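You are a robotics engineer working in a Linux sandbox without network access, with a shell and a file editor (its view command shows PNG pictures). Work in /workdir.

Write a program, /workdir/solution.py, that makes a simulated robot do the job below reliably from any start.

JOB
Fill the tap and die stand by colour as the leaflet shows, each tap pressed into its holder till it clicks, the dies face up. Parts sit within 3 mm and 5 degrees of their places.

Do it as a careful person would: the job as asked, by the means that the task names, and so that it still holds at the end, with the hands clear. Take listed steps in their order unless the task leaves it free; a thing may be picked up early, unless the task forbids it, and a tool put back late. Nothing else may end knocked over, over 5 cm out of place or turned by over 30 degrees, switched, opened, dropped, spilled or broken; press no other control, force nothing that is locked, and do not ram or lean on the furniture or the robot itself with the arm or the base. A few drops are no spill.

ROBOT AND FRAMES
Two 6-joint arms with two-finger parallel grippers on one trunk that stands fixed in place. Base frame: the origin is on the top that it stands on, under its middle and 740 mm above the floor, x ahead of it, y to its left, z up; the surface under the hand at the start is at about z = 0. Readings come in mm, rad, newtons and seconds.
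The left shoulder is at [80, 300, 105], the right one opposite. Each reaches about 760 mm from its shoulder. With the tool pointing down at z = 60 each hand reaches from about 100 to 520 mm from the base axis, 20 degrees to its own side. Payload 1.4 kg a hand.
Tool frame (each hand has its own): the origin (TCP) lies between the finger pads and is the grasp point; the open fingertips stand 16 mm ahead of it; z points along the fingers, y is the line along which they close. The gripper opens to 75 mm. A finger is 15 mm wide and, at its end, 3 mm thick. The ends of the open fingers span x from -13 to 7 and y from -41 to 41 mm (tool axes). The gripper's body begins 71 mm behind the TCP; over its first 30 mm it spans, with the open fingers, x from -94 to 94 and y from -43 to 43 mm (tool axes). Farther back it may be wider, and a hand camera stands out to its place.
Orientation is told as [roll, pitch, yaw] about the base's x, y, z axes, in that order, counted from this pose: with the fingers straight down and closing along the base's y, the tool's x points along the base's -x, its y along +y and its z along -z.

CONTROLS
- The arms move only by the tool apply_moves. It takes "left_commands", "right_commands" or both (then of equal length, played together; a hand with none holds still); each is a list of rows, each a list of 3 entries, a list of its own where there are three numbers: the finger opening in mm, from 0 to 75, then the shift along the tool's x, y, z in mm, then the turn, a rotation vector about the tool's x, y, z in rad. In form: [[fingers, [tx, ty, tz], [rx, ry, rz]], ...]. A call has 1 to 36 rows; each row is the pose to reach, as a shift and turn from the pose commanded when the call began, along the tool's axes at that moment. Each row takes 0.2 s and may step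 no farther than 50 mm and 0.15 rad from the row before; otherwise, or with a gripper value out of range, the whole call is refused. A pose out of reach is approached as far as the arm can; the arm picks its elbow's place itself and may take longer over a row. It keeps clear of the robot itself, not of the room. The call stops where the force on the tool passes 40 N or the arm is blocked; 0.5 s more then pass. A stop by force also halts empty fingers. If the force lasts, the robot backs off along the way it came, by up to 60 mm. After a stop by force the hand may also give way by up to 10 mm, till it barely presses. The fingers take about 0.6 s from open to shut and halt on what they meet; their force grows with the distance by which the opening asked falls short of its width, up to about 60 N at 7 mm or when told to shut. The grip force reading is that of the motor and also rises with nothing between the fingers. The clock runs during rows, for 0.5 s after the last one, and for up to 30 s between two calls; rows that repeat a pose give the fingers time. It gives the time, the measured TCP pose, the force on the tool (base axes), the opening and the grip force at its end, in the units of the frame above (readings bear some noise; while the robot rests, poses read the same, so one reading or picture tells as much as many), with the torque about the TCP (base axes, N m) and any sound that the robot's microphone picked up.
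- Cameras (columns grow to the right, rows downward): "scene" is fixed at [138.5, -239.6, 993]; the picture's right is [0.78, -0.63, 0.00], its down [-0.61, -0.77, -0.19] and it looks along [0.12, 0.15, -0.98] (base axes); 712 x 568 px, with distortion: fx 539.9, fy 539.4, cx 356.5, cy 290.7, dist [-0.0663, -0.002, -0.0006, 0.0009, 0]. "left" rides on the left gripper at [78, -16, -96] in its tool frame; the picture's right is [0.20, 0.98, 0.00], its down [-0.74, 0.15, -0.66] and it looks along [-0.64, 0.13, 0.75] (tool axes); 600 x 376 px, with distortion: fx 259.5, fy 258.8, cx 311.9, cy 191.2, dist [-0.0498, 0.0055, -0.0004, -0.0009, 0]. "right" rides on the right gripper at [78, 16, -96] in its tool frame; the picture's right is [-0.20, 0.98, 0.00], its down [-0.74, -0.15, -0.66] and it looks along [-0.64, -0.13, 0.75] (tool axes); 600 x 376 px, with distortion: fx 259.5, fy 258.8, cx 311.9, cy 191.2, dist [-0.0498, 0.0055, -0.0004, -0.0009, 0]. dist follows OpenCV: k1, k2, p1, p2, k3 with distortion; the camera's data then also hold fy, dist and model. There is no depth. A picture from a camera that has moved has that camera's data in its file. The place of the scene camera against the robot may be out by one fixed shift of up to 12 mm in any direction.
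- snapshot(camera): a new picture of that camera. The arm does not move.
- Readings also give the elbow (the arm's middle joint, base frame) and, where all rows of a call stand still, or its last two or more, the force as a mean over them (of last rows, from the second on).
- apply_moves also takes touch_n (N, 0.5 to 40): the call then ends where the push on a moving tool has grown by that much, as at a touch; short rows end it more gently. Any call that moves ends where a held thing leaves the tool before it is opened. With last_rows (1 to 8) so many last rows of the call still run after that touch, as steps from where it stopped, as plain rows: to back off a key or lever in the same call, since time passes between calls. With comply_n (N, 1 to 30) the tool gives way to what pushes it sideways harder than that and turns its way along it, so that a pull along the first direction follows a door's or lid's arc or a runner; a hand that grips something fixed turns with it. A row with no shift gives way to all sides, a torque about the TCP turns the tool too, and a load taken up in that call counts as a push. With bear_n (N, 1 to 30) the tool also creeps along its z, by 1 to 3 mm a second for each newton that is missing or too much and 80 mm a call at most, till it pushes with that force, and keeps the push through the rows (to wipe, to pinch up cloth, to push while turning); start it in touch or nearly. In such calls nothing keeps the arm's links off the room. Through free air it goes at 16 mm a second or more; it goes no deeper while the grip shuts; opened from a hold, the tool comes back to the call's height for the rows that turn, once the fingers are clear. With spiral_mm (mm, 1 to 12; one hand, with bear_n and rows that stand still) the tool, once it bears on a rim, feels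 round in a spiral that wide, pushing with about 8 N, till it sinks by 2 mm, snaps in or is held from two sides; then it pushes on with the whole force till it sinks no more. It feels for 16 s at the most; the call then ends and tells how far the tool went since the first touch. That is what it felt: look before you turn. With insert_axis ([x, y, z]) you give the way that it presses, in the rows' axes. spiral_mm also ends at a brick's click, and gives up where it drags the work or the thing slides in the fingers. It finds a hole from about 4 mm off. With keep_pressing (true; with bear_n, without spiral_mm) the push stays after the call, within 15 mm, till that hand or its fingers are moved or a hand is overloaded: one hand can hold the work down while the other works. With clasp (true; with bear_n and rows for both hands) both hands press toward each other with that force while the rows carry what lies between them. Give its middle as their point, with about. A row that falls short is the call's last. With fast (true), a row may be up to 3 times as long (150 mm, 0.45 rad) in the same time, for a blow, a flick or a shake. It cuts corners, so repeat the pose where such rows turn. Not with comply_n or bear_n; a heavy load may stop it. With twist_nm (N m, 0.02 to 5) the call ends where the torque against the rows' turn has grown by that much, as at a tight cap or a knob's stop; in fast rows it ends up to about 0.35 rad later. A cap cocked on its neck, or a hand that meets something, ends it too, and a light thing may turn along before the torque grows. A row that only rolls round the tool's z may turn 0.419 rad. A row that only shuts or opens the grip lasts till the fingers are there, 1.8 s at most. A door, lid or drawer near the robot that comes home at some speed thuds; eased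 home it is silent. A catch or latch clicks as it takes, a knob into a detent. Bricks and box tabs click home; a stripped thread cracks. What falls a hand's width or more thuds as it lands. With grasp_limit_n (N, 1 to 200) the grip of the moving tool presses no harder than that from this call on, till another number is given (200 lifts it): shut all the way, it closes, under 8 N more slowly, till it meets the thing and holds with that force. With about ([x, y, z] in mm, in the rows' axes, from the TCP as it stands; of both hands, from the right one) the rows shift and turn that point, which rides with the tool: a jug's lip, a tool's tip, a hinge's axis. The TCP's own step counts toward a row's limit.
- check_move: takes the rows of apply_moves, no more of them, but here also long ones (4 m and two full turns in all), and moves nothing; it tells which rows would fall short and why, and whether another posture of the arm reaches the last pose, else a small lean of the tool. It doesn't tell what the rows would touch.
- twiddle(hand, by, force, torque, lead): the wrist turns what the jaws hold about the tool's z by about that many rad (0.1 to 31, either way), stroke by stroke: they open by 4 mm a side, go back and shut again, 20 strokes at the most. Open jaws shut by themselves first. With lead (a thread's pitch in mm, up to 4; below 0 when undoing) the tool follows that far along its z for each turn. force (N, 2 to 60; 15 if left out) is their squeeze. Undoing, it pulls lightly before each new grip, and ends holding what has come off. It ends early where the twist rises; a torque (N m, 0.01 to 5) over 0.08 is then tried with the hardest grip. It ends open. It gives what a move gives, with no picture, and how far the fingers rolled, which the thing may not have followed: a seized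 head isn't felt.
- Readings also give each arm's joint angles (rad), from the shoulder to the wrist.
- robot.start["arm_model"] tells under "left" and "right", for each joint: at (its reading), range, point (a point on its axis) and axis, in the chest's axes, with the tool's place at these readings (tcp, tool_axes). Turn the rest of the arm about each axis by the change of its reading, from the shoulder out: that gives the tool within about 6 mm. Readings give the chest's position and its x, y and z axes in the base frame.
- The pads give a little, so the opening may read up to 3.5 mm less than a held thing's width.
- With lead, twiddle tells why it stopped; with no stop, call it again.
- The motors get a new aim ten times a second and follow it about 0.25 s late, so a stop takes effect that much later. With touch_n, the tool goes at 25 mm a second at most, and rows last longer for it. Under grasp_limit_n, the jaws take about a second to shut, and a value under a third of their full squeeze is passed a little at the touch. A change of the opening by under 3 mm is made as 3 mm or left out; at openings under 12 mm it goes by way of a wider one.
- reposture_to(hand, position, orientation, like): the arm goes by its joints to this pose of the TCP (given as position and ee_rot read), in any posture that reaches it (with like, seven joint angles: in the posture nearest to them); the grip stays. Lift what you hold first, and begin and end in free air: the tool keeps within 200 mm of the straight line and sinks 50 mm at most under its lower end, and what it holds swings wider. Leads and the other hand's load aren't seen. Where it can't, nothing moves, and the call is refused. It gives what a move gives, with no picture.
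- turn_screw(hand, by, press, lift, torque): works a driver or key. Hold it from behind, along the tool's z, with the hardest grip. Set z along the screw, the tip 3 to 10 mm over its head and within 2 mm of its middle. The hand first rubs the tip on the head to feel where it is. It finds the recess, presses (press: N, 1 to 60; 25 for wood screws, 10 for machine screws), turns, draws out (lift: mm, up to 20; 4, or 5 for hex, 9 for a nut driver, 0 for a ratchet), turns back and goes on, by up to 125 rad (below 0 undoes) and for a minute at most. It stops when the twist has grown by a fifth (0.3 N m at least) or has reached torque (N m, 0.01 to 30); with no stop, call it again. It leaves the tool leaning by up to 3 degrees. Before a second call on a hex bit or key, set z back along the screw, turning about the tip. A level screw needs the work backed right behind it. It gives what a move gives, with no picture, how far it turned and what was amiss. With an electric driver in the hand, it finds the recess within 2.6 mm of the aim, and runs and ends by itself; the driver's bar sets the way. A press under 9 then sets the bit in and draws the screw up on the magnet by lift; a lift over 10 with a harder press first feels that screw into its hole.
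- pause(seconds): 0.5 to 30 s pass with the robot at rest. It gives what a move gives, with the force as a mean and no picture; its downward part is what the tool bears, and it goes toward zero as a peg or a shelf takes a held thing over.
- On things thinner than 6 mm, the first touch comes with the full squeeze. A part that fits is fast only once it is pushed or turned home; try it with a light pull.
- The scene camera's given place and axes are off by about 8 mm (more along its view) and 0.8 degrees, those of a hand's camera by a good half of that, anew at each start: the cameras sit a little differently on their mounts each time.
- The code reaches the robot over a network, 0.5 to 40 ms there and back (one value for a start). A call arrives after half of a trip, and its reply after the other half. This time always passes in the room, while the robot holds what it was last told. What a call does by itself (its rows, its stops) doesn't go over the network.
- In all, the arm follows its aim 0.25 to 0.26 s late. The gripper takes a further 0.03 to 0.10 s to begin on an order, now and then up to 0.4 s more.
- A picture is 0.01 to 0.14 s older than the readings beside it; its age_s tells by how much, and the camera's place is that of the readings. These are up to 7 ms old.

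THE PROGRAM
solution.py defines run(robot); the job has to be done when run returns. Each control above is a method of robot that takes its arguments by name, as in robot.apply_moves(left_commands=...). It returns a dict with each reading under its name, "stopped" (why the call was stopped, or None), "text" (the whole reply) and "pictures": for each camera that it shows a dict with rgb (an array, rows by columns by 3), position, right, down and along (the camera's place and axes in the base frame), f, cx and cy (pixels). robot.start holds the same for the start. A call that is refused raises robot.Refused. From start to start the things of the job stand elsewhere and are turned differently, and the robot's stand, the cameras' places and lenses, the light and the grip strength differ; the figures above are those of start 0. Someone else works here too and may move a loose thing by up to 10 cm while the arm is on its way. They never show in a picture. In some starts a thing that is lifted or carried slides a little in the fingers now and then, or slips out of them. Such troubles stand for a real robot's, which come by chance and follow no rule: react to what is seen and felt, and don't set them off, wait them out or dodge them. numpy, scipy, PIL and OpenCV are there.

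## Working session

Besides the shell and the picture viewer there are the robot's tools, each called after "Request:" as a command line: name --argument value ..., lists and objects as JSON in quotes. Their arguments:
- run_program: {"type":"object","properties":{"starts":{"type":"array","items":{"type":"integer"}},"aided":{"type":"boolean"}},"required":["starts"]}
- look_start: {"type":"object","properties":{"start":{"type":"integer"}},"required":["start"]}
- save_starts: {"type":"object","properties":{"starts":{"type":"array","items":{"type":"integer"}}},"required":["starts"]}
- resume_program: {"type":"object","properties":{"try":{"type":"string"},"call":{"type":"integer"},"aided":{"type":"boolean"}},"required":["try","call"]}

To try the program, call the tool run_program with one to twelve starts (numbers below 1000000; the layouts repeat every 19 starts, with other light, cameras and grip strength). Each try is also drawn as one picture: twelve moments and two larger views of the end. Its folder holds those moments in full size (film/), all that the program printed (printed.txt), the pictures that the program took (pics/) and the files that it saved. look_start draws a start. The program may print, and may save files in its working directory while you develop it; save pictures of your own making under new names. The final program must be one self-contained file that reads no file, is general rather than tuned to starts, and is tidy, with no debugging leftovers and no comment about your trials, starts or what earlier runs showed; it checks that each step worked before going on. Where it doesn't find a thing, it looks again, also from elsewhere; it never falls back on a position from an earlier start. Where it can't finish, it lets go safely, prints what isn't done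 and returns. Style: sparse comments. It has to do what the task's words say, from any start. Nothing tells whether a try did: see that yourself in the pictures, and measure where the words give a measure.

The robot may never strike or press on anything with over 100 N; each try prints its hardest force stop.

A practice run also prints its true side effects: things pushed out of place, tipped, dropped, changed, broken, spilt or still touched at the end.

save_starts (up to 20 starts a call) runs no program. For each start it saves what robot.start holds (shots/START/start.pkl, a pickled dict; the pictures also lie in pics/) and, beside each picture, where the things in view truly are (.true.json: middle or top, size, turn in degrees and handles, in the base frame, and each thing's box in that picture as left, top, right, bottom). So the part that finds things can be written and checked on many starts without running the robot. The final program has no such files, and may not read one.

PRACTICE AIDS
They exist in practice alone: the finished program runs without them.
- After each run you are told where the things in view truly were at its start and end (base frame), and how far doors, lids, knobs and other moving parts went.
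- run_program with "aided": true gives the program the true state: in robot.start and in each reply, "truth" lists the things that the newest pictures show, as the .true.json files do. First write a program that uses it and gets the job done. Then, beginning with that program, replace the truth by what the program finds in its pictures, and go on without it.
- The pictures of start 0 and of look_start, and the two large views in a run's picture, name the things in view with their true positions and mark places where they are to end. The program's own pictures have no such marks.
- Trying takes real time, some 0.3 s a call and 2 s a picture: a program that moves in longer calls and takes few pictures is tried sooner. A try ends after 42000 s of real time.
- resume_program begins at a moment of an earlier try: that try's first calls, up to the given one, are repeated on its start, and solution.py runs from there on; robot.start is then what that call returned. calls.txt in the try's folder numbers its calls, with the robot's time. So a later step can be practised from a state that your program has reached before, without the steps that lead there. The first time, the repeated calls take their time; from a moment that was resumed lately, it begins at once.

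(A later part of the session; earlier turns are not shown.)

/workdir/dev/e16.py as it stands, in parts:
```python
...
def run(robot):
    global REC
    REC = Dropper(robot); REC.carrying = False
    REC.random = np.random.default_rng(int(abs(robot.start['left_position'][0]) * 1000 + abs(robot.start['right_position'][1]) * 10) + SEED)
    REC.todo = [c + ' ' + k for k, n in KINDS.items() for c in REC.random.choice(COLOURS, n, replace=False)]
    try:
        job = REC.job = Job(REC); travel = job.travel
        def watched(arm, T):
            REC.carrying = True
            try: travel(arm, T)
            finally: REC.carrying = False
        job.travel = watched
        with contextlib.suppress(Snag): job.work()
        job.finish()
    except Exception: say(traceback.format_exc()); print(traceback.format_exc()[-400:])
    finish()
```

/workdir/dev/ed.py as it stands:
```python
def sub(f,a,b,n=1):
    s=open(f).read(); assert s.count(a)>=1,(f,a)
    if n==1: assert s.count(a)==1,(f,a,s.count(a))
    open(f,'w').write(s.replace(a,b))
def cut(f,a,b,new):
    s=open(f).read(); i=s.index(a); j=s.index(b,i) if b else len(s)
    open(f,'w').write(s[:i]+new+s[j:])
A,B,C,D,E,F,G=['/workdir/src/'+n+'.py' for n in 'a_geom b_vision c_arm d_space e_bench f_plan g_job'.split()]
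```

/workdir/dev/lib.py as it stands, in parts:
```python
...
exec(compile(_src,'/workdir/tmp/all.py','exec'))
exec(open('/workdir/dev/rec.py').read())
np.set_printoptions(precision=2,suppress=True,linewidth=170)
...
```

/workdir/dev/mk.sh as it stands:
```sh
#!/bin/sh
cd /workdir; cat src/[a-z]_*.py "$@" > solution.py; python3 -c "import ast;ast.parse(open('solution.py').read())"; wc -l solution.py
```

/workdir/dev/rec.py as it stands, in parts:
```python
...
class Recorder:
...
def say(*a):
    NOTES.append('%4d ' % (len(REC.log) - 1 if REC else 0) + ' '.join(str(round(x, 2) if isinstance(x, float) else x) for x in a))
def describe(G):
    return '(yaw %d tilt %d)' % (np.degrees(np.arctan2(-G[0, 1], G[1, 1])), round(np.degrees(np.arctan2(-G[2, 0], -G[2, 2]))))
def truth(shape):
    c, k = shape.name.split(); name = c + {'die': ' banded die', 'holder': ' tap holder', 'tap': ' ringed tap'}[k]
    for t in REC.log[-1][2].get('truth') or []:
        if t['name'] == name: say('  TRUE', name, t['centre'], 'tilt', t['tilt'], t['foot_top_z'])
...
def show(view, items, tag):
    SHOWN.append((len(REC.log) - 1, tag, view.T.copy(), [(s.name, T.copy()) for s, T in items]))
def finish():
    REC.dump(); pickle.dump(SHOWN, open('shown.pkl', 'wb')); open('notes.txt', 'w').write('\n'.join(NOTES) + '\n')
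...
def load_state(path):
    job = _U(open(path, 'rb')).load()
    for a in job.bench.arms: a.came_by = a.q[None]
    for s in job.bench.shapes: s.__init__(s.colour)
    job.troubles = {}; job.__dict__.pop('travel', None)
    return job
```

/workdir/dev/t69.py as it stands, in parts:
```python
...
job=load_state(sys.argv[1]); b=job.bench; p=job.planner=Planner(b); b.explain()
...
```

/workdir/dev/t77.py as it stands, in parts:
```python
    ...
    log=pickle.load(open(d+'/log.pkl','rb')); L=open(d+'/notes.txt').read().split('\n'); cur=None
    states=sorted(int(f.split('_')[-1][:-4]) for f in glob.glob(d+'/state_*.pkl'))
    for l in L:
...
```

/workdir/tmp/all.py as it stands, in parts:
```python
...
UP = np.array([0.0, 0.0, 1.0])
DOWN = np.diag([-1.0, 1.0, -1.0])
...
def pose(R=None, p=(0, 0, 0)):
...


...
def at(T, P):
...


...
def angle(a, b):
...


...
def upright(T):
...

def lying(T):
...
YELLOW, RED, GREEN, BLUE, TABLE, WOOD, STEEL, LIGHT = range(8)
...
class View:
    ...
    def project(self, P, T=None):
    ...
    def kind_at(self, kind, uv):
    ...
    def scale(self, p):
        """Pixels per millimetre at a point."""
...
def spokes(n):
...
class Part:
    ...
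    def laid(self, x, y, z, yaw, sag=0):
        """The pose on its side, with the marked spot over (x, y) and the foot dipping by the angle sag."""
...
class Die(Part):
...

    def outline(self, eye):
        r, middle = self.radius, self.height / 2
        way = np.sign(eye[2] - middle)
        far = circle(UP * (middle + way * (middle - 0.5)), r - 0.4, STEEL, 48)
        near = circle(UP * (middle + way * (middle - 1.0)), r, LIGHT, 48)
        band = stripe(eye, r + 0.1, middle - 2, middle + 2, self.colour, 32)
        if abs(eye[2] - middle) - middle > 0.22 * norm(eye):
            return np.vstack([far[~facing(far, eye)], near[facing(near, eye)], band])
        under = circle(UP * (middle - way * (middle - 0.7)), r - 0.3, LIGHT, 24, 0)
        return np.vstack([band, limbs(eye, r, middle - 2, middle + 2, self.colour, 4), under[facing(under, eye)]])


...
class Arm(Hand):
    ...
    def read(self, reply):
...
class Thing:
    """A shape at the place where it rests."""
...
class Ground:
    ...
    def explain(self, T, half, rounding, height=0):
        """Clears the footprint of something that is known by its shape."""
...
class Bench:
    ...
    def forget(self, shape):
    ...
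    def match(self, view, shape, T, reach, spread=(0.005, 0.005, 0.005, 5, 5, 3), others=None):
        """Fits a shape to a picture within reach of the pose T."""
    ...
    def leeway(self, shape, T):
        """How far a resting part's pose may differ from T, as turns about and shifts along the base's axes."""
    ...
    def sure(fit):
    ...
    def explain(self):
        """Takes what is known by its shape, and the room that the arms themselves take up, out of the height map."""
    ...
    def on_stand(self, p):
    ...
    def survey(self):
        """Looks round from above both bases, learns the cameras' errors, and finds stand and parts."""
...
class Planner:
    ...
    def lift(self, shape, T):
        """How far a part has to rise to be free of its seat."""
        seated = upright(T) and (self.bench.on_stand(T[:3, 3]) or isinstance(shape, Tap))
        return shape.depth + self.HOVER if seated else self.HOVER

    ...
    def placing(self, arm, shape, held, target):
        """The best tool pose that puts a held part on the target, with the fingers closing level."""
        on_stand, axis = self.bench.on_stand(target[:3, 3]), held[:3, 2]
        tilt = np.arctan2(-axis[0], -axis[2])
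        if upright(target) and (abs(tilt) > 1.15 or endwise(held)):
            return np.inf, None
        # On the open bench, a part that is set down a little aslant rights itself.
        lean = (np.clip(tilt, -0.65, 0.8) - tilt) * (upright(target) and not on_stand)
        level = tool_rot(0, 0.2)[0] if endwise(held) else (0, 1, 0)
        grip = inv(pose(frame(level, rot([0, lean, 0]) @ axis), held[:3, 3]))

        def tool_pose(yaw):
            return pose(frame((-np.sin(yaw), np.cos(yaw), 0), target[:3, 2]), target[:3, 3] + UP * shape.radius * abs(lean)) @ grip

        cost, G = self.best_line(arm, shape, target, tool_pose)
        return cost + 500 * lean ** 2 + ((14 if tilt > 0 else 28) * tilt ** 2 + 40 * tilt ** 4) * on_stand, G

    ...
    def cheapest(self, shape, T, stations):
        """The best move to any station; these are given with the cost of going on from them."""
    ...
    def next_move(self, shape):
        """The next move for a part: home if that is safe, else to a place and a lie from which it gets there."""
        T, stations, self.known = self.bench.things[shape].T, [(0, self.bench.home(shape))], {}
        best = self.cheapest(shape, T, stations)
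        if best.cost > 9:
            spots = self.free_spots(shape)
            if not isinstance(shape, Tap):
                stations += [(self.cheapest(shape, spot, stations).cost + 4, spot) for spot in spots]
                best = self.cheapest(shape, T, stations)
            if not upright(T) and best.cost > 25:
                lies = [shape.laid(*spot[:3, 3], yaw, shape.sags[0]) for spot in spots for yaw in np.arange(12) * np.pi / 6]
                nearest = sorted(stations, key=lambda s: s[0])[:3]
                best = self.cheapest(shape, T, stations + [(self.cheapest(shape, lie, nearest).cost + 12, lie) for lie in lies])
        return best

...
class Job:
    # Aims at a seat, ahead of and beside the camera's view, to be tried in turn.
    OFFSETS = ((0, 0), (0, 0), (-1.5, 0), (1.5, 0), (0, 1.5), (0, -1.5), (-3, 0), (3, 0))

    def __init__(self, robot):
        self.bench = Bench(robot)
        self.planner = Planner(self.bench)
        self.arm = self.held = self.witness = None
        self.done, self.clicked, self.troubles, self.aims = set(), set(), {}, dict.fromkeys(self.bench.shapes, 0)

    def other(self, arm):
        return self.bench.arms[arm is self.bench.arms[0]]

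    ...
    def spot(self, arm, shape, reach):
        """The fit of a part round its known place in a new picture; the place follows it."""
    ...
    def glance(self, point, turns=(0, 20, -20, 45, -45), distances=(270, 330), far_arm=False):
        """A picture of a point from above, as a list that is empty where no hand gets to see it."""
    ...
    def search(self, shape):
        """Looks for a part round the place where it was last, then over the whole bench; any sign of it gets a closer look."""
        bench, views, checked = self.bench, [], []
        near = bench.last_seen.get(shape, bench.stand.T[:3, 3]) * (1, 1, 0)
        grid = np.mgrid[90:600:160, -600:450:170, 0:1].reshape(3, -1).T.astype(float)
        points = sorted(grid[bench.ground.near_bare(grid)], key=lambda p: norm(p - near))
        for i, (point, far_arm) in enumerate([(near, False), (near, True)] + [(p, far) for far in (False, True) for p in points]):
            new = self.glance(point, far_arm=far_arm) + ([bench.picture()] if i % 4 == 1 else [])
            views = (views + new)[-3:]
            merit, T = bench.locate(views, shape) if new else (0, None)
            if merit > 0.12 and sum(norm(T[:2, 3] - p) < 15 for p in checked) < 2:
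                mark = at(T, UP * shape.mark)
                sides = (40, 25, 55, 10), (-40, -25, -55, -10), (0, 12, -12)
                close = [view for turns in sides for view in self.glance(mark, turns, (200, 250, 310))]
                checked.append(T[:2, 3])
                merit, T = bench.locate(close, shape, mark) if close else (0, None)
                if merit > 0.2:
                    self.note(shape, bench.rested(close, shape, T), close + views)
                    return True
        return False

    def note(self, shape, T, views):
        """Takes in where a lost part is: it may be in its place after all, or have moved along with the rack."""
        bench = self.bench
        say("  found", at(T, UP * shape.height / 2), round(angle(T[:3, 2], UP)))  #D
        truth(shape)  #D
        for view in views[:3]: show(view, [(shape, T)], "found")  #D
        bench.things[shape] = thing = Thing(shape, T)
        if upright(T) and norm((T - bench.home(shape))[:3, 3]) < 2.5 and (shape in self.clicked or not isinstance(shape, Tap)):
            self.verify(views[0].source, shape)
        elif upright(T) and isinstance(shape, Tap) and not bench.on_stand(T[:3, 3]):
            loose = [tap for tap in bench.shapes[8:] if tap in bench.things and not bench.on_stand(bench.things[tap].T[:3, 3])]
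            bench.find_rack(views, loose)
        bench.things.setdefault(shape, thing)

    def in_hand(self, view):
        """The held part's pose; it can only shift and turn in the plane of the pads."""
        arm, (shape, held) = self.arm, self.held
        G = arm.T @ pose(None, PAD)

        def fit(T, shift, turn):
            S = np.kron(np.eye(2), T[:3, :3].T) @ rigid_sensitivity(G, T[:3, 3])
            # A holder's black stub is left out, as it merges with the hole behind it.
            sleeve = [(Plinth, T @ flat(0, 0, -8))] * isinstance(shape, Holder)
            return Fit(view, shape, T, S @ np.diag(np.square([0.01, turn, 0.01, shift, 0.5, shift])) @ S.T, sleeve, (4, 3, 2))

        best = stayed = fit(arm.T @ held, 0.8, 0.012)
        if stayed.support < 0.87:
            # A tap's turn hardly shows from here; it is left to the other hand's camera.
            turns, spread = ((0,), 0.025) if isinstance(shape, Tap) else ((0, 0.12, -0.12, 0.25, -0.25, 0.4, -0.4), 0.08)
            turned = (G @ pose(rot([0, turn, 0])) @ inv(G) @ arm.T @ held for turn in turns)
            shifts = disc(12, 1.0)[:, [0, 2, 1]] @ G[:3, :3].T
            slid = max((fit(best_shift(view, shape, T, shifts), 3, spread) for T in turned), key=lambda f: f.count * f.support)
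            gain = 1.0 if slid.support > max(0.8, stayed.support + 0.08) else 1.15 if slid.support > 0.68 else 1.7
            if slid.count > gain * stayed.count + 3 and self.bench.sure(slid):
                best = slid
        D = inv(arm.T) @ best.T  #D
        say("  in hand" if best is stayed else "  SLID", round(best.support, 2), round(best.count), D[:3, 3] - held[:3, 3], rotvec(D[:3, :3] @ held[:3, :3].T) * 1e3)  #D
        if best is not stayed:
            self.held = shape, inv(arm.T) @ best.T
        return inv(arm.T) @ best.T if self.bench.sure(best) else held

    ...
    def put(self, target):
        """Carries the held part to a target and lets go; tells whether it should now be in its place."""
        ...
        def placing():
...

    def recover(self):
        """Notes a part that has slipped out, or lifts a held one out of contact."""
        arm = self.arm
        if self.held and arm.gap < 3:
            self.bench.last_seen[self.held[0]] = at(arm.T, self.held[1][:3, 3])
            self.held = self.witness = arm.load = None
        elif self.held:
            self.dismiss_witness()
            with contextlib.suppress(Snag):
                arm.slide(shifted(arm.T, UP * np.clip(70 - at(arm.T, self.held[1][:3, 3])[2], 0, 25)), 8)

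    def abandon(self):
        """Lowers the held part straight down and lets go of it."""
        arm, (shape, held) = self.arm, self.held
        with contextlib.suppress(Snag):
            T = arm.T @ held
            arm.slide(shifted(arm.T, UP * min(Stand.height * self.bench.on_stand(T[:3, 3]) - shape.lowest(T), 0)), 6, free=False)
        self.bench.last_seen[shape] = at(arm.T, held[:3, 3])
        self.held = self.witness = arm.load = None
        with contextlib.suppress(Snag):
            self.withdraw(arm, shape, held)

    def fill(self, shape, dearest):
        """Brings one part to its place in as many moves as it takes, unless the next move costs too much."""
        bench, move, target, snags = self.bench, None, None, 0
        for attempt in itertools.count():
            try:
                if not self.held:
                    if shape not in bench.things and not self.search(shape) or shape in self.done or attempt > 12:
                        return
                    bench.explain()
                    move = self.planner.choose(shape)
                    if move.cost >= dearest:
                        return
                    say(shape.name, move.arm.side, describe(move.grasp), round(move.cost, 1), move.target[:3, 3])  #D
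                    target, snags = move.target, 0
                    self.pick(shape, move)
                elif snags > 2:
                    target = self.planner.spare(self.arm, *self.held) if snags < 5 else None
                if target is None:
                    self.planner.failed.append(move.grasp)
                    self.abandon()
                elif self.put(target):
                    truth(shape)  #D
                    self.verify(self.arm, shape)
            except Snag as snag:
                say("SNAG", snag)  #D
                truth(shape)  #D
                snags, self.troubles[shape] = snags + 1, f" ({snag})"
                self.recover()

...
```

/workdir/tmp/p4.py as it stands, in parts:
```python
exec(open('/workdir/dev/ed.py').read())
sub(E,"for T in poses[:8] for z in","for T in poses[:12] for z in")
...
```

View /workdir/tmp/a.png

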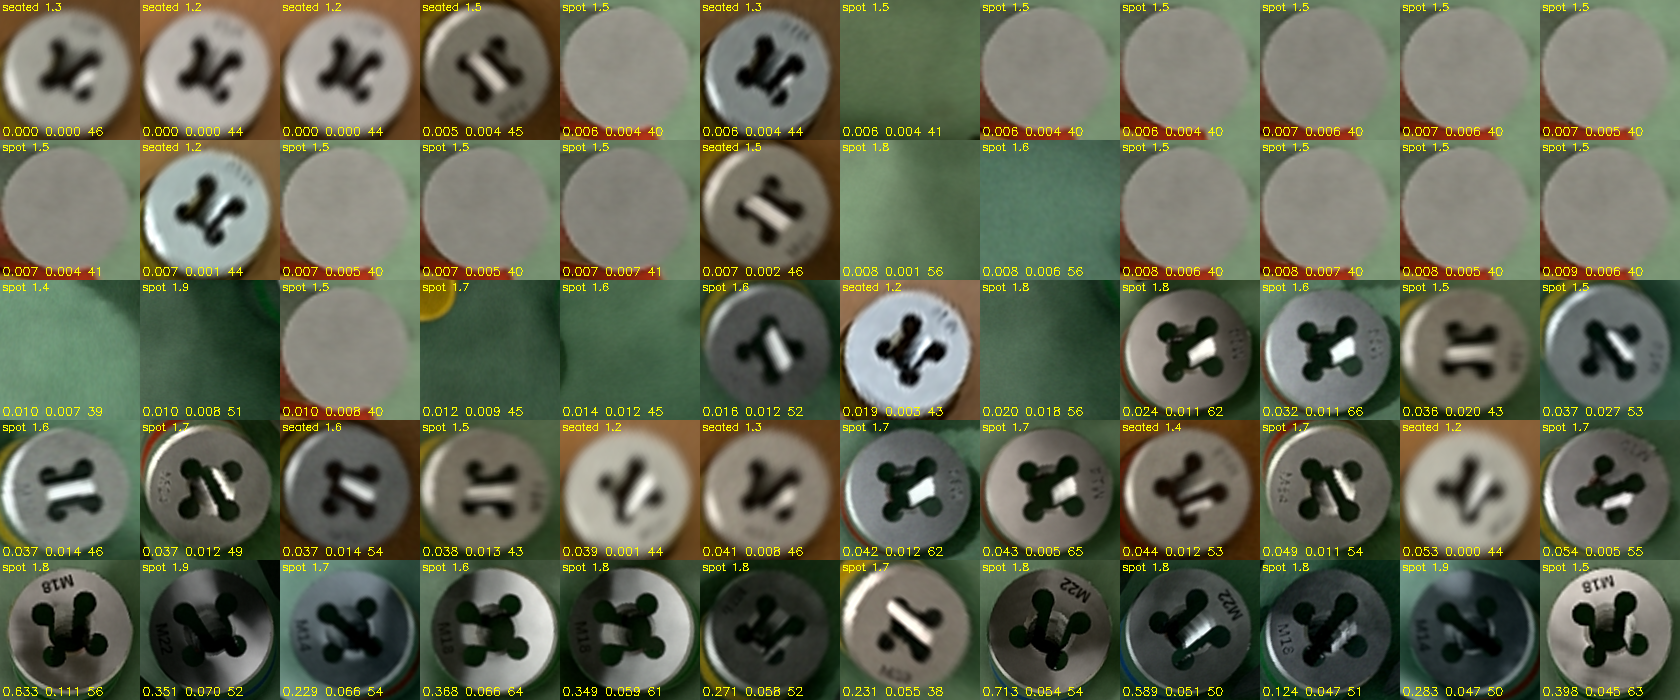

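```bash
cd /workdir && cat > tmp/p5.py <<'E'
exec(open('/workdir/dev/ed.py').read())
sub(B,'''    def outline(self, eye):
        r, middle = self.radius, self.height / 2
''','''    def turned_over(self, T):
        return T @ pose(DOWN, UP * self.height)

    def lettering(self, view, T):
        """How much dark lettering a picture shows round the face; the four holes cancel out."""
        P = spokes(144)[0][:, None] * np.linspace(0.5, 0.96, 24)[:, None] * self.radius + UP * self.height
        dark = cv2.morphologyEx(view.kind_at(LIGHT, view.project(at(T, P))), cv2.MORPH_BLACKHAT, np.ones((1, 13)))
        quarters = ndimage.uniform_filter1d(dark[:, 8:16].mean(1), 13, mode="wrap").reshape(4, 36)
        return quarters - np.median(quarters, 0)

    def outline(self, eye):
        r, middle = self.radius, self.height / 2
''')
sub(G,'''(0, -1.5), (-3, 0), (3, 0))
''','''(0, -1.5), (-3, 0), (3, 0))
    SIDES = (40, 25, 55, 10), (-40, -25, -55, -10), (0, 12, -12)
''')
sub(G,'''        self.done, self.clicked, self.troubles, self.aims = set(), set(), {}, dict.fromkeys(self.bench.shapes, 0)
''','''        self.done, self.clicked, self.fallen = set(), set(), set()
        self.troubles, self.aims = {}, dict.fromkeys(self.bench.shapes, 0)
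''')
sub(G,'''                sides = (40, 25, 55, 10), (-40, -25, -55, -10), (0, 12, -12)
                close = [view for turns in sides for''','''                close = [view for turns in self.SIDES for''')
sub(G,'''        bench.things[shape] = thing = Thing(shape, T)
''','''        T = shape.turned_over(T) if isinstance(shape, Die) and T[2, 2] < 0 else T
        bench.things[shape] = thing = Thing(shape, T)
''')
sub(G,'''    def in_hand(self, view):''','''    def read_face(self, die):
        """Notes which way up a die lies after a fall: only its face is engraved."""
        bench, T, marks = self.bench, self.bench.things[die].T, []
        T = T if upright(T) else die.turned_over(T)
        for turns in self.SIDES:
            for view in self.glance(at(T, UP * die.height), turns, (180, 220, 270)):
                fit = bench.match(view, die, T, 8, bench.leeway(die, T))
                if bench.sure(fit) and fit.shown > 0.7:
                    marks.append(die.lettering(view, fit.T))
                say("  face", round(fit.support, 2), round(fit.shown, 2), round(view.scale(T[:3, 3]), 1), "%.3f" % die.lettering(view, fit.T).max())  #D
                show(view, [(die, fit.T)], "face")  #D
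        say("  FACE", die.name, "%.3f" % np.mean(marks, 0).max() if marks else None)  #D
        truth(die)  #D
        if not marks:
            bench.forget(die)
        elif np.mean(marks, 0).max() > 0.035:
            self.fallen.discard(die)
            bench.things[die] = Thing(die, T)
        else:
            self.done.discard(die)
            bench.things[die] = Thing(die, die.turned_over(T))

    def in_hand(self, view):''')
sub(G,'''        if self.held and arm.gap < 3:
            self.bench.last_seen[self.held[0]] = at(arm.T, self.held[1][:3, 3])
            self.held = self.witness = arm.load = None
''','''        if self.held and arm.gap < 3:
            self.lose()
''')
sub(G,'''        self.bench.last_seen[shape] = at(arm.T, held[:3, 3])
        self.held = self.witness = arm.load = None
''','''        self.lose()
''')
sub(G,'''    def recover(self):''','''    def lose(self):
        shape, held = self.held
        self.bench.last_seen[shape] = at(self.arm.T, held[:3, 3])
        self.fallen.add(shape)
        self.held = self.witness = self.arm.load = None

    def recover(self):''')
sub(G,'''                    if shape not in bench.things and not self.search(shape) or shape in self.done or attempt > 12:
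                        return
''','''                    if shape not in bench.things and not self.search(shape):
                        return
                    if isinstance(shape, Die) and shape in self.fallen and not lying(bench.things[shape].T):
                        self.read_face(shape)
                    if shape in self.done or attempt > 12:
                        return
''')
sub(G,'''        if not marks:
            bench.forget(die)
        elif np.mean(marks, 0).max() > 0.035:
            self.fallen.discard(die)
            bench.things[die] = Thing(die, T)
        else:
            self.done.discard(die)
            bench.things[die] = Thing(die, die.turned_over(T))
''','''        if marks and np.mean(marks, 0).max() > 0.035:
            self.fallen.discard(die)
            bench.things[die] = Thing(die, T)
        elif marks:
            self.done.discard(die)
            bench.things[die] = Thing(die, die.turned_over(T))
''')
sub(F,"seated = upright(T) and (self","seated = not lying(T) and (self")
sub('/workdir/dev/rec.py',"    job.troubles = {};","    job.__dict__.setdefault('fallen', set())\n    job.troubles = {};")
E
python3 tmp/p5.py; cat dev/t69.py; cat dev/e10.py; cat dev/n.sh; ls runs/030_start407/state* | head -3
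```

```text
exec(open('/workdir/dev/lib.py').read())
# path name... : the planner's choice from a saved state, with the tightest spot
job=load_state(sys.argv[1]); b=job.bench; p=job.planner=Planner(b); b.explain()
for nm in sys.argv[2:]:
    s=[s for s in b.shapes if s.name[0]+s.name.split()[1][0]==nm][0]
    if s not in b.things: print(nm,'unknown'); continue
    m=p.next_move(s); T=b.things[s].T
    if not m.arm: print(nm,'no move'); continue
    Q=np.array([m.arm.chain.ik(G) for G in p.line(s,T,m.grasp)])
    print(nm,T[:3,3].round(),m.arm.side,describe(m.grasp),round(m.cost,1),m.target[:3,3].round(),np.array(p.clearance(m.arm,Q,opening(s,m.held),None,[s],'table')).round().tolist(),Q[0])
    C,r=m.arm.balls(Q,opening(s,m.held)); ds={o.name:part_distance(C,o,W)-r for o,W in b.others(s)}; ds['ground']=b.ground.distance(C)-r
    if b.rack is not None: ds['rack']=box_distance(C,b.rack,b.RACK_HALF,b.RACK_HEIGHT)-r
    for k,d in ds.items():
        i=np.unravel_index(d.argmin(),d.shape)
        if d[i]<15: print('    ',k,d[i].round(1),'pose',i[0],at(inv(m.arm.chain.fk(Q[i[0]])),C[i]).round(),C[i].round())


_run = run
def run(robot):
    global REC
    REC = Recorder(robot)
    try: _run(REC)
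    except Exception: say(traceback.format_exc()); print(traceback.format_exc()[-400:])
    finish()
#!/bin/sh
awk -v a=$2 -v b=$3 '$1>=a && $1<=b' /workdir/runs/$1/notes.txt | grep -v -e pulse -e ' stand ' -e 'witness holder' -e ' holder [01]' | sed 's/  */ /g; s/np.float64//g; s/array//g' | cut -c1-${4:-130}
runs/030_start407/state_100.pkl
runs/030_start407/state_1063.pkl
runs/030_start407/state_1156.pkl
```

```bash
cd /workdir && export OMP_NUM_THREADS=1 OPENBLAS_NUM_THREADS=1 && cat > dev/t87.py <<'E'
exec(open('/workdir/dev/lib.py').read())
# plan flips of dies from first states
for run in sys.argv[1:]:
    d=glob.glob('/workdir/runs/'+run+'*')[0]; st=min(glob.glob(d+'/state_*.pkl'),key=lambda f:int(f.split('_')[-1][:-4]))
    for c in range(4):
        job=load_state(st); b=job.bench; p=job.planner=Planner(b); s=b.shapes[c]; b.explain()
        b.things[s]=Thing(s,s.turned_over(b.things[s].T)); row=[]; t=time.time()
        for k in range(5):
            m=p.next_move(s)
            if not m.arm: row.append('NONE'); break
            cost,G=p.placing(m.arm,s,m.held,m.target)
            row.append('%s %s>%s %.0f %s t%d'%(m.arm.side[0],describe(m.grasp),describe(G),m.cost,m.target[:2,3].round(),angle(m.target[:3,2],UP)))
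            b.things[s]=Thing(s,m.target); b.explain()
            if b.on_stand(m.target[:3,3]): break
        print(run,s.name,' | '.join(row).replace('yaw ','').replace(' tilt ',','),'%ds'%(time.time()-t),flush=True)
E
python3 dev/t87.py 030_start404 030_start405 > tmp/o1.txt & sleep 2; python3 dev/t87.py 030_start406 030_start407 > tmp/o2.txt; wait; cat tmp/o1.txt tmp/o2.txt
```

```text
030_start404 yellow die r (-4,48)>(-150,-42) 97 [130. -93.] t90 | l (29,-37)>(-79,46) 32 [135. -90.] t0 | r (70,10)>(40,10) 4 [341. -59.] t0 44s
030_start404 red die l (-138,-42)>(-59,48) 74 [176. -84.] t90 | l (-59,10)>(-90,10) 36 [150.  82.] t90 | r (89,48)>(-15,-37) 23 [135. -60.] t0 | r (72,0)>(32,0) 3 [ 339. -124.] t0 47s
030_start404 green die r (8,44)>(-150,-46) 73 [142. -80.] t90 | l (29,-37)>(-76,46) 29 [150. -75.] t0 | r (68,0)>(21,0) 2 [ 338. -191.] t0 45s
030_start404 blue die l (-90,-37)>(-90,53) 45 [180.  -4.] t90 | r (89,48)>(-11,-37) 18 [135. -60.] t0 | r (72,0)>(7,0) 2 [ 336. -263.] t0 23s
030_start405 yellow die r (143,-42)>(90,48) 77 [225.  54.] t90 | l (-90,44)>(18,-37) 31 [135. -45.] t0 | r (73,0)>(0,0) 3 [ 347. -299.] t0 49s
030_start405 red die r (157,-42)>(90,48) 59 [210.  53.] t90 | l (-90,48)>(18,-37) 25 [135. -45.] t0 | r (73,0)>(-12,0) 3 [ 347. -364.] t0 24s
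030_start405 green die l (-104,48)>(59,-42) 55 [170.  -7.] t90 | r (59,48)>(-15,-37) 18 [135. -60.] t0 | r (72,0)>(-24,0) 3 [ 347. -431.] t0 22s
030_start405 blue die r (110,-37)>(90,53) 42 [195.   4.] t90 | l (-90,48)>(18,-37) 16 [135. -45.] t0 | r (73,10)>(-35,10) 2 [ 346. -503.] t0 21s
030_start406 yellow die NONE 13s
030_start406 red die NONE 14s
030_start406 green die NONE 14s
030_start406 blue die l (161,-42)>(-150,48) 110 [115. -70.] t90 | r (-150,-37)>(118,46) 56 [105. -75.] t0 | r (30,0)>(14,0) 2 [ 236. -254.] t0 29s
030_start407 yellow die r (75,48)>(-150,-42) 104 [  85. -108.] t90 | l (-150,44)>(38,-37) 37 [  90. -105.] t0 | r (69,0)>(23,0) 4 [291. -45.] t0 37s
030_start407 red die r (-12,44)>(-150,-46) 118 [ 99. -94.] t90 | l (29,-37)>(-107,46) 50 [105. -90.] t0 | r (65,0)>(39,0) 3 [ 293. -110.] t0 38s
030_start407 green die NONE 15s
030_start407 blue die l (166,-42)>(-59,48) 67 [ 84. 100.] t90 | r (120,48)>(-158,-37) 31 [105. -90.] t0 | r (53,0)>(12,0) 2 [ 295. -249.] t0 35s
```

```bash
cd /workdir && export OMP_NUM_THREADS=1 OPENBLAS_NUM_THREADS=1 && cat > tmp/p6.py <<'E'
exec(open('/workdir/dev/ed.py').read())
sub(F,'''        lean = (np.clip(tilt, -0.65, 0.8) - tilt) * (upright(target) and not on_stand)
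''','''        tilt -= np.sign(tilt) * np.arccos(target[2, 2])
        lean = (np.clip(tilt, -0.65, 0.8) - tilt) * (not on_stand and (upright(target) or isinstance(shape, Die)))
        if abs(lean) > 0.2 and lying(target):
            return np.inf, None
''')
sub(F,'''                best = self.cheapest(shape, T, stations + [(self.cheapest(shape, lie, nearest).cost + 12, lie) for lie in lies])
''','''                stations += [(self.cheapest(shape, lie, nearest).cost + 12, lie) for lie in lies]
                overturned = [] if lying(T) else [shape.laid(*spot[:3, 3], 0, -np.pi / 2) for spot in spots]
                stations += [(self.cheapest(shape, over, stations).cost + 8, over) for over in overturned]
                best = self.cheapest(shape, T, stations)
''')
E
python3 tmp/p6.py
python3 dev/t87.py 030_start404 030_start405 > tmp/o1.txt & sleep 2; python3 dev/t87.py 030_start406 030_start407 > tmp/o2.txt; wait; cat tmp/o1.txt tmp/o2.txt
```

```text
030_start404 yellow die l (-40,44)>(29,-37) 88 [140. -87.] t90 | r (-150,-37)>(79,46) 40 [120.  30.] t0 | r (79,10)>(40,10) 4 [341. -59.] t0 50s
030_start404 red die l (-14,20)>(-78,20) 70 [135. -60.] t180 | r (-11,-37)>(119,46) 60 [184. -96.] t90 | l (-60,48)>(17,-37) 24 [135. -60.] t0 | r (72,0)>(32,0) 3 [ 339. -124.] t0 54s
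030_start404 green die l (0,10)>(-67,10) 63 [120. -30.] t180 | l (0,-37)>(-59,46) 52 [190. -22.] t90 | r (120,48)>(-10,-37) 21 [120. -30.] t0 | r (53,0)>(21,0) 3 [ 338. -191.] t0 53s
030_start404 blue die l (-90,-37)>(-59,46) 46 [190. -65.] t90 | r (120,48)>(-11,-37) 19 [135. -60.] t0 | r (72,0)>(7,0) 2 [ 336. -263.] t0 26s
030_start405 yellow die r (143,-42)>(90,46) 73 [225.  54.] t90 | l (-90,44)>(18,-37) 31 [135. -45.] t0 | r (73,0)>(0,0) 3 [ 347. -299.] t0 52s
030_start405 red die r (165,-37)>(90,46) 57 [210.  53.] t90 | l (-90,48)>(18,-37) 25 [135. -45.] t0 | r (73,0)>(-12,0) 3 [ 347. -364.] t0 28s
030_start405 green die l (-108,44)>(59,-37) 53 [170.  -7.] t90 | r (59,48)>(-15,-37) 18 [135. -60.] t0 | r (72,0)>(-24,0) 3 [ 347. -431.] t0 26s
030_start405 blue die r (110,-37)>(90,46) 42 [195.   4.] t90 | l (-90,48)>(18,-37) 16 [135. -45.] t0 | r (73,10)>(-35,10) 2 [ 346. -503.] t0 25s
030_start406 yellow die NONE 17s
030_start406 red die NONE 17s
030_start406 green die NONE 17s
030_start406 blue die l (161,-42)>(-150,46) 101 [115. -70.] t90 | r (-150,-37)>(118,46) 56 [105. -75.] t0 | r (30,0)>(14,0) 2 [ 236. -254.] t0 31s
030_start407 yellow die r (75,48)>(-150,-37) 89 [  85. -108.] t90 | l (-150,44)>(38,-37) 37 [  90. -105.] t0 | r (69,0)>(23,0) 4 [291. -45.] t0 38s
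030_start407 red die l (-31,44)>(29,-37) 87 [111. -86.] t90 | r (-150,-37)>(103,46) 36 [120.  15.] t0 | r (91,0)>(39,0) 4 [ 293. -110.] t0 37s
030_start407 green die l (103,-37)>(-150,46) 76 [  98. -100.] t90 | r (-150,-37)>(119,46) 33 [120. -60.] t0 | r (75,0)>(27,0) 2 [ 294. -177.] t0 34s
030_start407 blue die l (166,-42)>(-59,46) 67 [ 84. 100.] t90 | r (120,48)>(-158,-37) 31 [105. -90.] t0 | r (53,0)>(12,0) 2 [ 295. -249.] t0 38s
```

```bash
cd /workdir && python3 - <<'E'
exec(open('/workdir/dev/ed.py').read())
sub(F,"np.sign(tilt) * np.arccos(target[2, 2])","np.sign(tilt) * np.radians(angle(target[:3, 2], UP))")
E
cat > dev/e17.py <<'E'


def run(robot):
    """Practice only: has two dies turned over, then lets the job notice and turn them back."""
    global REC
    REC = Recorder(robot)
    random = np.random.default_rng(int(abs(robot.start['left_position'][0]) * 1000))
    try:
        job = Job(REC); b = job.bench; put = job.put
        def watched(target):
            job.fallen.add(job.held[0])
            return put(target)
        job.put = watched
        b.survey()
        dies = [b.shapes[i] for i in random.permutation(4)]
        for s in dies[:2]:
            job.fallen.add(s); job.fill(s, np.inf)
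        for s in dies[2:]:
            b.things[s] = Thing(s, s.turned_over(b.things[s].T))
            job.fill(s, np.inf)
        job.finish()
    except Exception: say(traceback.format_exc()); print(traceback.format_exc()[-400:])
    finish()
E
sh dev/mk.sh dev/rec.py dev/e17.py
```

```text
2363 solution.py
```

Request:
run_program --starts '[404,405,407,401]' --aided true

```text
start 404: the program ran to its end; ended at 1125 s after 434 calls; force stops 0; side effects: none; picture: runs/031_start404/film.png
truly, at the start (base frame, mm): yellow tap holder middle [261.0, -342.0, 23.0], turned -32.0 degrees; yellow banded die middle [344.0, 129.0, 6.0], turned 179.0 degrees; red tap holder middle [534.0, -350.0, 23.0], turned -96.0 degrees; red banded die middle [242.0, 164.0, 7.0], turned -47.0 degrees; green tap holder middle [204.0, -206.0, 23.0], turned -134.0 degrees; green banded die middle [443.0, 147.0, 9.0], turned -93.0 degrees; blue tap holder middle [449.0, -358.0, 23.0], turned 75.0 degrees; blue banded die middle [126.0, 177.0, 11.0], turned -51.0 degrees; yellow ringed tap middle [400.0, 66.0, 49.0], turned -91.0 degrees; red ringed tap middle [270.0, 68.0, 54.0], turned -91.0 degrees; green ringed tap middle [465.0, 65.0, 61.0], turned -91.0 degrees; blue ringed tap middle [335.0, 67.0, 64.0], turned -91.0 degrees; knurled nut middle [357.0, 388.0, 86.0], turned -90.0 degrees; scrap tray middle [357.0, 261.0, 15.0], turned -90.0 degrees; chaser middle [333.0, 409.0, 45.0], turned -135.0 degrees; pipe guide middle [357.0, 433.0, 77.0], turned -90.0 degrees
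truly, at the end (base frame, mm): yellow tap holder middle [261.0, -342.0, 23.0], turned -32.0 degrees; yellow banded die middle [162.0, 4.0, 15.0], turned 150.0 degrees; red tap holder middle [534.0, -350.0, 23.0], turned -96.0 degrees; red banded die middle [347.0, -115.0, 29.0], turned -88.0 degrees; green tap holder middle [204.0, -206.0, 23.0], turned -134.0 degrees; green banded die middle [347.0, -182.0, 31.0], turned 174.0 degrees; blue tap holder middle [449.0, -358.0, 23.0], turned 75.0 degrees; blue banded die middle [347.0, -254.0, 33.0], turned -1.0 degrees; yellow ringed tap middle [400.0, 66.0, 49.0], turned -91.0 degrees; red ringed tap middle [270.0, 68.0, 54.0], turned -91.0 degrees; green ringed tap middle [465.0, 65.0, 61.0], turned -91.0 degrees; blue ringed tap middle [335.0, 67.0, 64.0], turned -91.0 degrees; die head cover middle [357.0, 433.0, 71.0], turned -90.0 degrees; scrap tray middle [357.0, 261.0, 15.0], turned -90.0 degrees; draining block middle [367.0, 66.0, 14.0], turned -91.0 degrees; die head leaflet middle [666.0, 378.0, 133.0], turned -90.0 degrees
Not done: yellow die (no way to set the part down), yellow holder, red holder, green holder, blue holder, yellow tap, red tap, green tap, blue tap
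real time 1364

start 405: the program ran to its end; ended at 839 s after 412 calls; force stops 0; side effects: none; picture: runs/031_start405/film.png
truly, at the start (base frame, mm): yellow tap holder middle [270.0, -623.0, 23.0], turned -120.0 degrees; yellow banded die middle [563.0, -126.0, 6.0], turned 24.0 degrees; red tap holder middle [454.0, -359.0, 23.0], turned 103.0 degrees; red banded die middle [320.0, -103.0, 7.0], turned -70.0 degrees; green tap holder middle [135.0, -540.0, 23.0], turned 107.0 degrees; green banded die middle [430.0, -126.0, 9.0], turned -165.0 degrees; blue tap holder middle [453.0, -603.0, 23.0], turned 71.0 degrees; blue banded die middle [173.0, -167.0, 11.0], turned 148.0 degrees; yellow ringed tap middle [402.0, -194.0, 49.0], turned -90.0 degrees; red ringed tap middle [272.0, -194.0, 54.0], turned -90.0 degrees; green ringed tap middle [467.0, -194.0, 61.0], turned -90.0 degrees; blue ringed tap middle [337.0, -194.0, 64.0], turned -90.0 degrees; knurled nut middle [357.0, 228.0, 86.0], turned -90.0 degrees; chaser middle [381.0, 207.0, 45.0], turned 45.0 degrees; pipe guide middle [357.0, 183.0, 77.0], turned -90.0 degrees; die head cover middle [357.0, 183.0, 71.0], turned -90.0 degrees
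truly, at the end (base frame, mm): yellow tap holder middle [270.0, -623.0, 23.0], turned -120.0 degrees; yellow banded die middle [347.0, -300.0, 27.0], turned 157.0 degrees; red tap holder middle [454.0, -359.0, 23.0], turned 103.0 degrees; red banded die middle [347.0, -365.0, 29.0], turned -118.0 degrees; green tap holder middle [135.0, -540.0, 23.0], turned 107.0 degrees; green banded die middle [347.0, -432.0, 31.0], turned 75.0 degrees; blue tap holder middle [453.0, -603.0, 23.0], turned 71.0 degrees; blue banded die middle [347.0, -504.0, 33.0], turned -94.0 degrees; yellow ringed tap middle [402.0, -194.0, 49.0], turned -90.0 degrees; red ringed tap middle [272.0, -194.0, 54.0], turned -90.0 degrees; green ringed tap middle [467.0, -194.0, 61.0], turned -90.0 degrees; blue ringed tap middle [337.0, -194.0, 64.0], turned -90.0 degrees; knurled nut middle [357.0, 228.0, 86.0], turned -90.0 degrees; pipe guide middle [357.0, 183.0, 77.0], turned -90.0 degrees; die head cover middle [357.0, 183.0, 71.0], turned -90.0 degrees; chaser middle [381.0, 207.0, 45.0], turned 45.0 degrees
Not done: yellow holder, red holder, green holder, blue holder, yellow tap, red tap, green tap, blue tap
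real time 934

start 407: the program ran to its end; ended at 1173 s after 452 calls; force stops 0; side effects: none; picture: runs/031_start407/film.png
truly, at the start (base frame, mm): yellow tap holder middle [227.0, -341.0, 23.0], turned -78.0 degrees; yellow banded die middle [409.0, 270.0, 6.0], turned 149.0 degrees; red tap holder middle [427.0, -324.0, 23.0], turned 177.0 degrees; green tap holder middle [212.0, -118.0, 23.0], turned -126.0 degrees; green banded die middle [462.0, 146.0, 9.0], turned -98.0 degrees; blue tap holder middle [346.0, -385.0, 23.0], turned -79.0 degrees; blue banded die middle [112.0, 103.0, 11.0], turned 137.0 degrees; red ringed tap middle [210.0, 52.0, 54.0], turned -89.0 degrees; blue ringed tap middle [275.0, 53.0, 64.0], turned -89.0 degrees; knurled nut middle [307.0, 388.0, 86.0], turned -90.0 degrees; scrap tray middle [307.0, 261.0, 15.0], turned -90.0 degrees; chaser middle [331.0, 409.0, 45.0], turned -45.0 degrees; pipe guide middle [307.0, 433.0, 77.0], turned -90.0 degrees; die head cover middle [307.0, 433.0, 71.0], turned -90.0 degrees; knurled nut middle [307.0, 478.0, 86.0], turned -90.0 degrees; die head leaflet middle [616.0, 378.0, 133.0], turned -90.0 degrees
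truly, at the end (base frame, mm): yellow tap holder middle [227.0, -341.0, 23.0], turned -78.0 degrees; yellow banded die middle [297.0, -50.0, 27.0], turned 60.0 degrees; red tap holder middle [427.0, -324.0, 23.0], turned 177.0 degrees; red banded die middle [297.0, -115.0, 29.0], turned 138.0 degrees; green tap holder middle [212.0, -118.0, 23.0], turned -126.0 degrees; green banded die middle [298.0, -182.0, 31.0], turned -143.0 degrees; blue tap holder middle [346.0, -385.0, 23.0], turned -79.0 degrees; blue banded die middle [102.0, -86.0, 28.0], turned 120.0 degrees; yellow ringed tap middle [340.0, 54.0, 49.0], turned -89.0 degrees; red ringed tap middle [210.0, 52.0, 54.0], turned -89.0 degrees; green ringed tap middle [405.0, 55.0, 61.0], turned -89.0 degrees; blue ringed tap middle [275.0, 53.0, 64.0], turned -89.0 degrees; knurled nut middle [307.0, 388.0, 86.0], turned -90.0 degrees; pipe guide middle [307.0, 433.0, 77.0], turned -90.0 degrees; die head cover middle [307.0, 433.0, 71.0], turned -90.0 degrees; chaser middle [331.0, 409.0, 45.0], turned -45.0 degrees
Not done: blue die (the arm was stopped), yellow holder, red holder, green holder, blue holder, yellow tap, red tap, green tap, blue tap
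real time 1348

start 401: the program ran to its end; ended at 808 s after 375 calls; force stops 0; side effects: none; picture: runs/031_start401/film.png
truly, at the start (base frame, mm): yellow banded die middle [461.0, 80.0, 6.0], turned -82.0 degrees; red tap holder middle [478.0, -398.0, 23.0], turned -26.0 degrees; red banded die middle [246.0, 52.0, 7.0], turned 148.0 degrees; green tap holder middle [236.0, -310.0, 23.0], turned 146.0 degrees; green banded die middle [372.0, 80.0, 9.0], turned -99.0 degrees; blue tap holder middle [364.0, -434.0, 23.0], turned -112.0 degrees; blue banded die middle [99.0, 34.0, 11.0], turned -168.0 degrees; yellow ringed tap middle [453.0, -3.0, 49.0], turned -96.0 degrees; red ringed tap middle [324.0, 10.0, 54.0], turned -96.0 degrees; green ringed tap middle [518.0, -9.0, 61.0], turned -96.0 degrees; blue ringed tap middle [389.0, 4.0, 64.0], turned -96.0 degrees; knurled nut middle [357.0, 338.0, 86.0], turned -90.0 degrees; pipe guide middle [357.0, 383.0, 77.0], turned -90.0 degrees; die head cover middle [357.0, 383.0, 71.0], turned -90.0 degrees; chaser middle [333.0, 359.0, 45.0], turned -135.0 degrees; chaser middle [381.0, 407.0, 45.0], turned 45.0 degrees
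truly, at the end (base frame, mm): yellow tap holder middle [243.0, -413.0, 23.0], turned 104.0 degrees; yellow banded die middle [347.0, -100.0, 27.0], turned -118.0 degrees; red tap holder middle [478.0, -398.0, 23.0], turned -26.0 degrees; red banded die middle [347.0, -165.0, 29.0], turned -158.0 degrees; green tap holder middle [236.0, -310.0, 23.0], turned 146.0 degrees; green banded die middle [347.0, -232.0, 31.0], turned -134.0 degrees; blue tap holder middle [364.0, -434.0, 23.0], turned -112.0 degrees; blue banded die middle [347.0, -304.0, 33.0], turned -142.0 degrees; yellow ringed tap middle [453.0, -3.0, 49.0], turned -96.0 degrees; red ringed tap middle [324.0, 10.0, 54.0], turned -96.0 degrees; green ringed tap middle [518.0, -9.0, 61.0], turned -96.0 degrees; blue ringed tap middle [389.0, 4.0, 64.0], turned -96.0 degrees; knurled nut middle [357.0, 338.0, 86.0], turned -90.0 degrees; chaser middle [333.0, 359.0, 45.0], turned -135.0 degrees; die head cover middle [357.0, 383.0, 71.0], turned -90.0 degrees; scrap tray middle [357.0, 211.0, 15.0], turned -90.0 degrees
Not done: yellow holder, red holder, green holder, blue holder, yellow tap, red tap, green tap, blue tap
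real time 942
```

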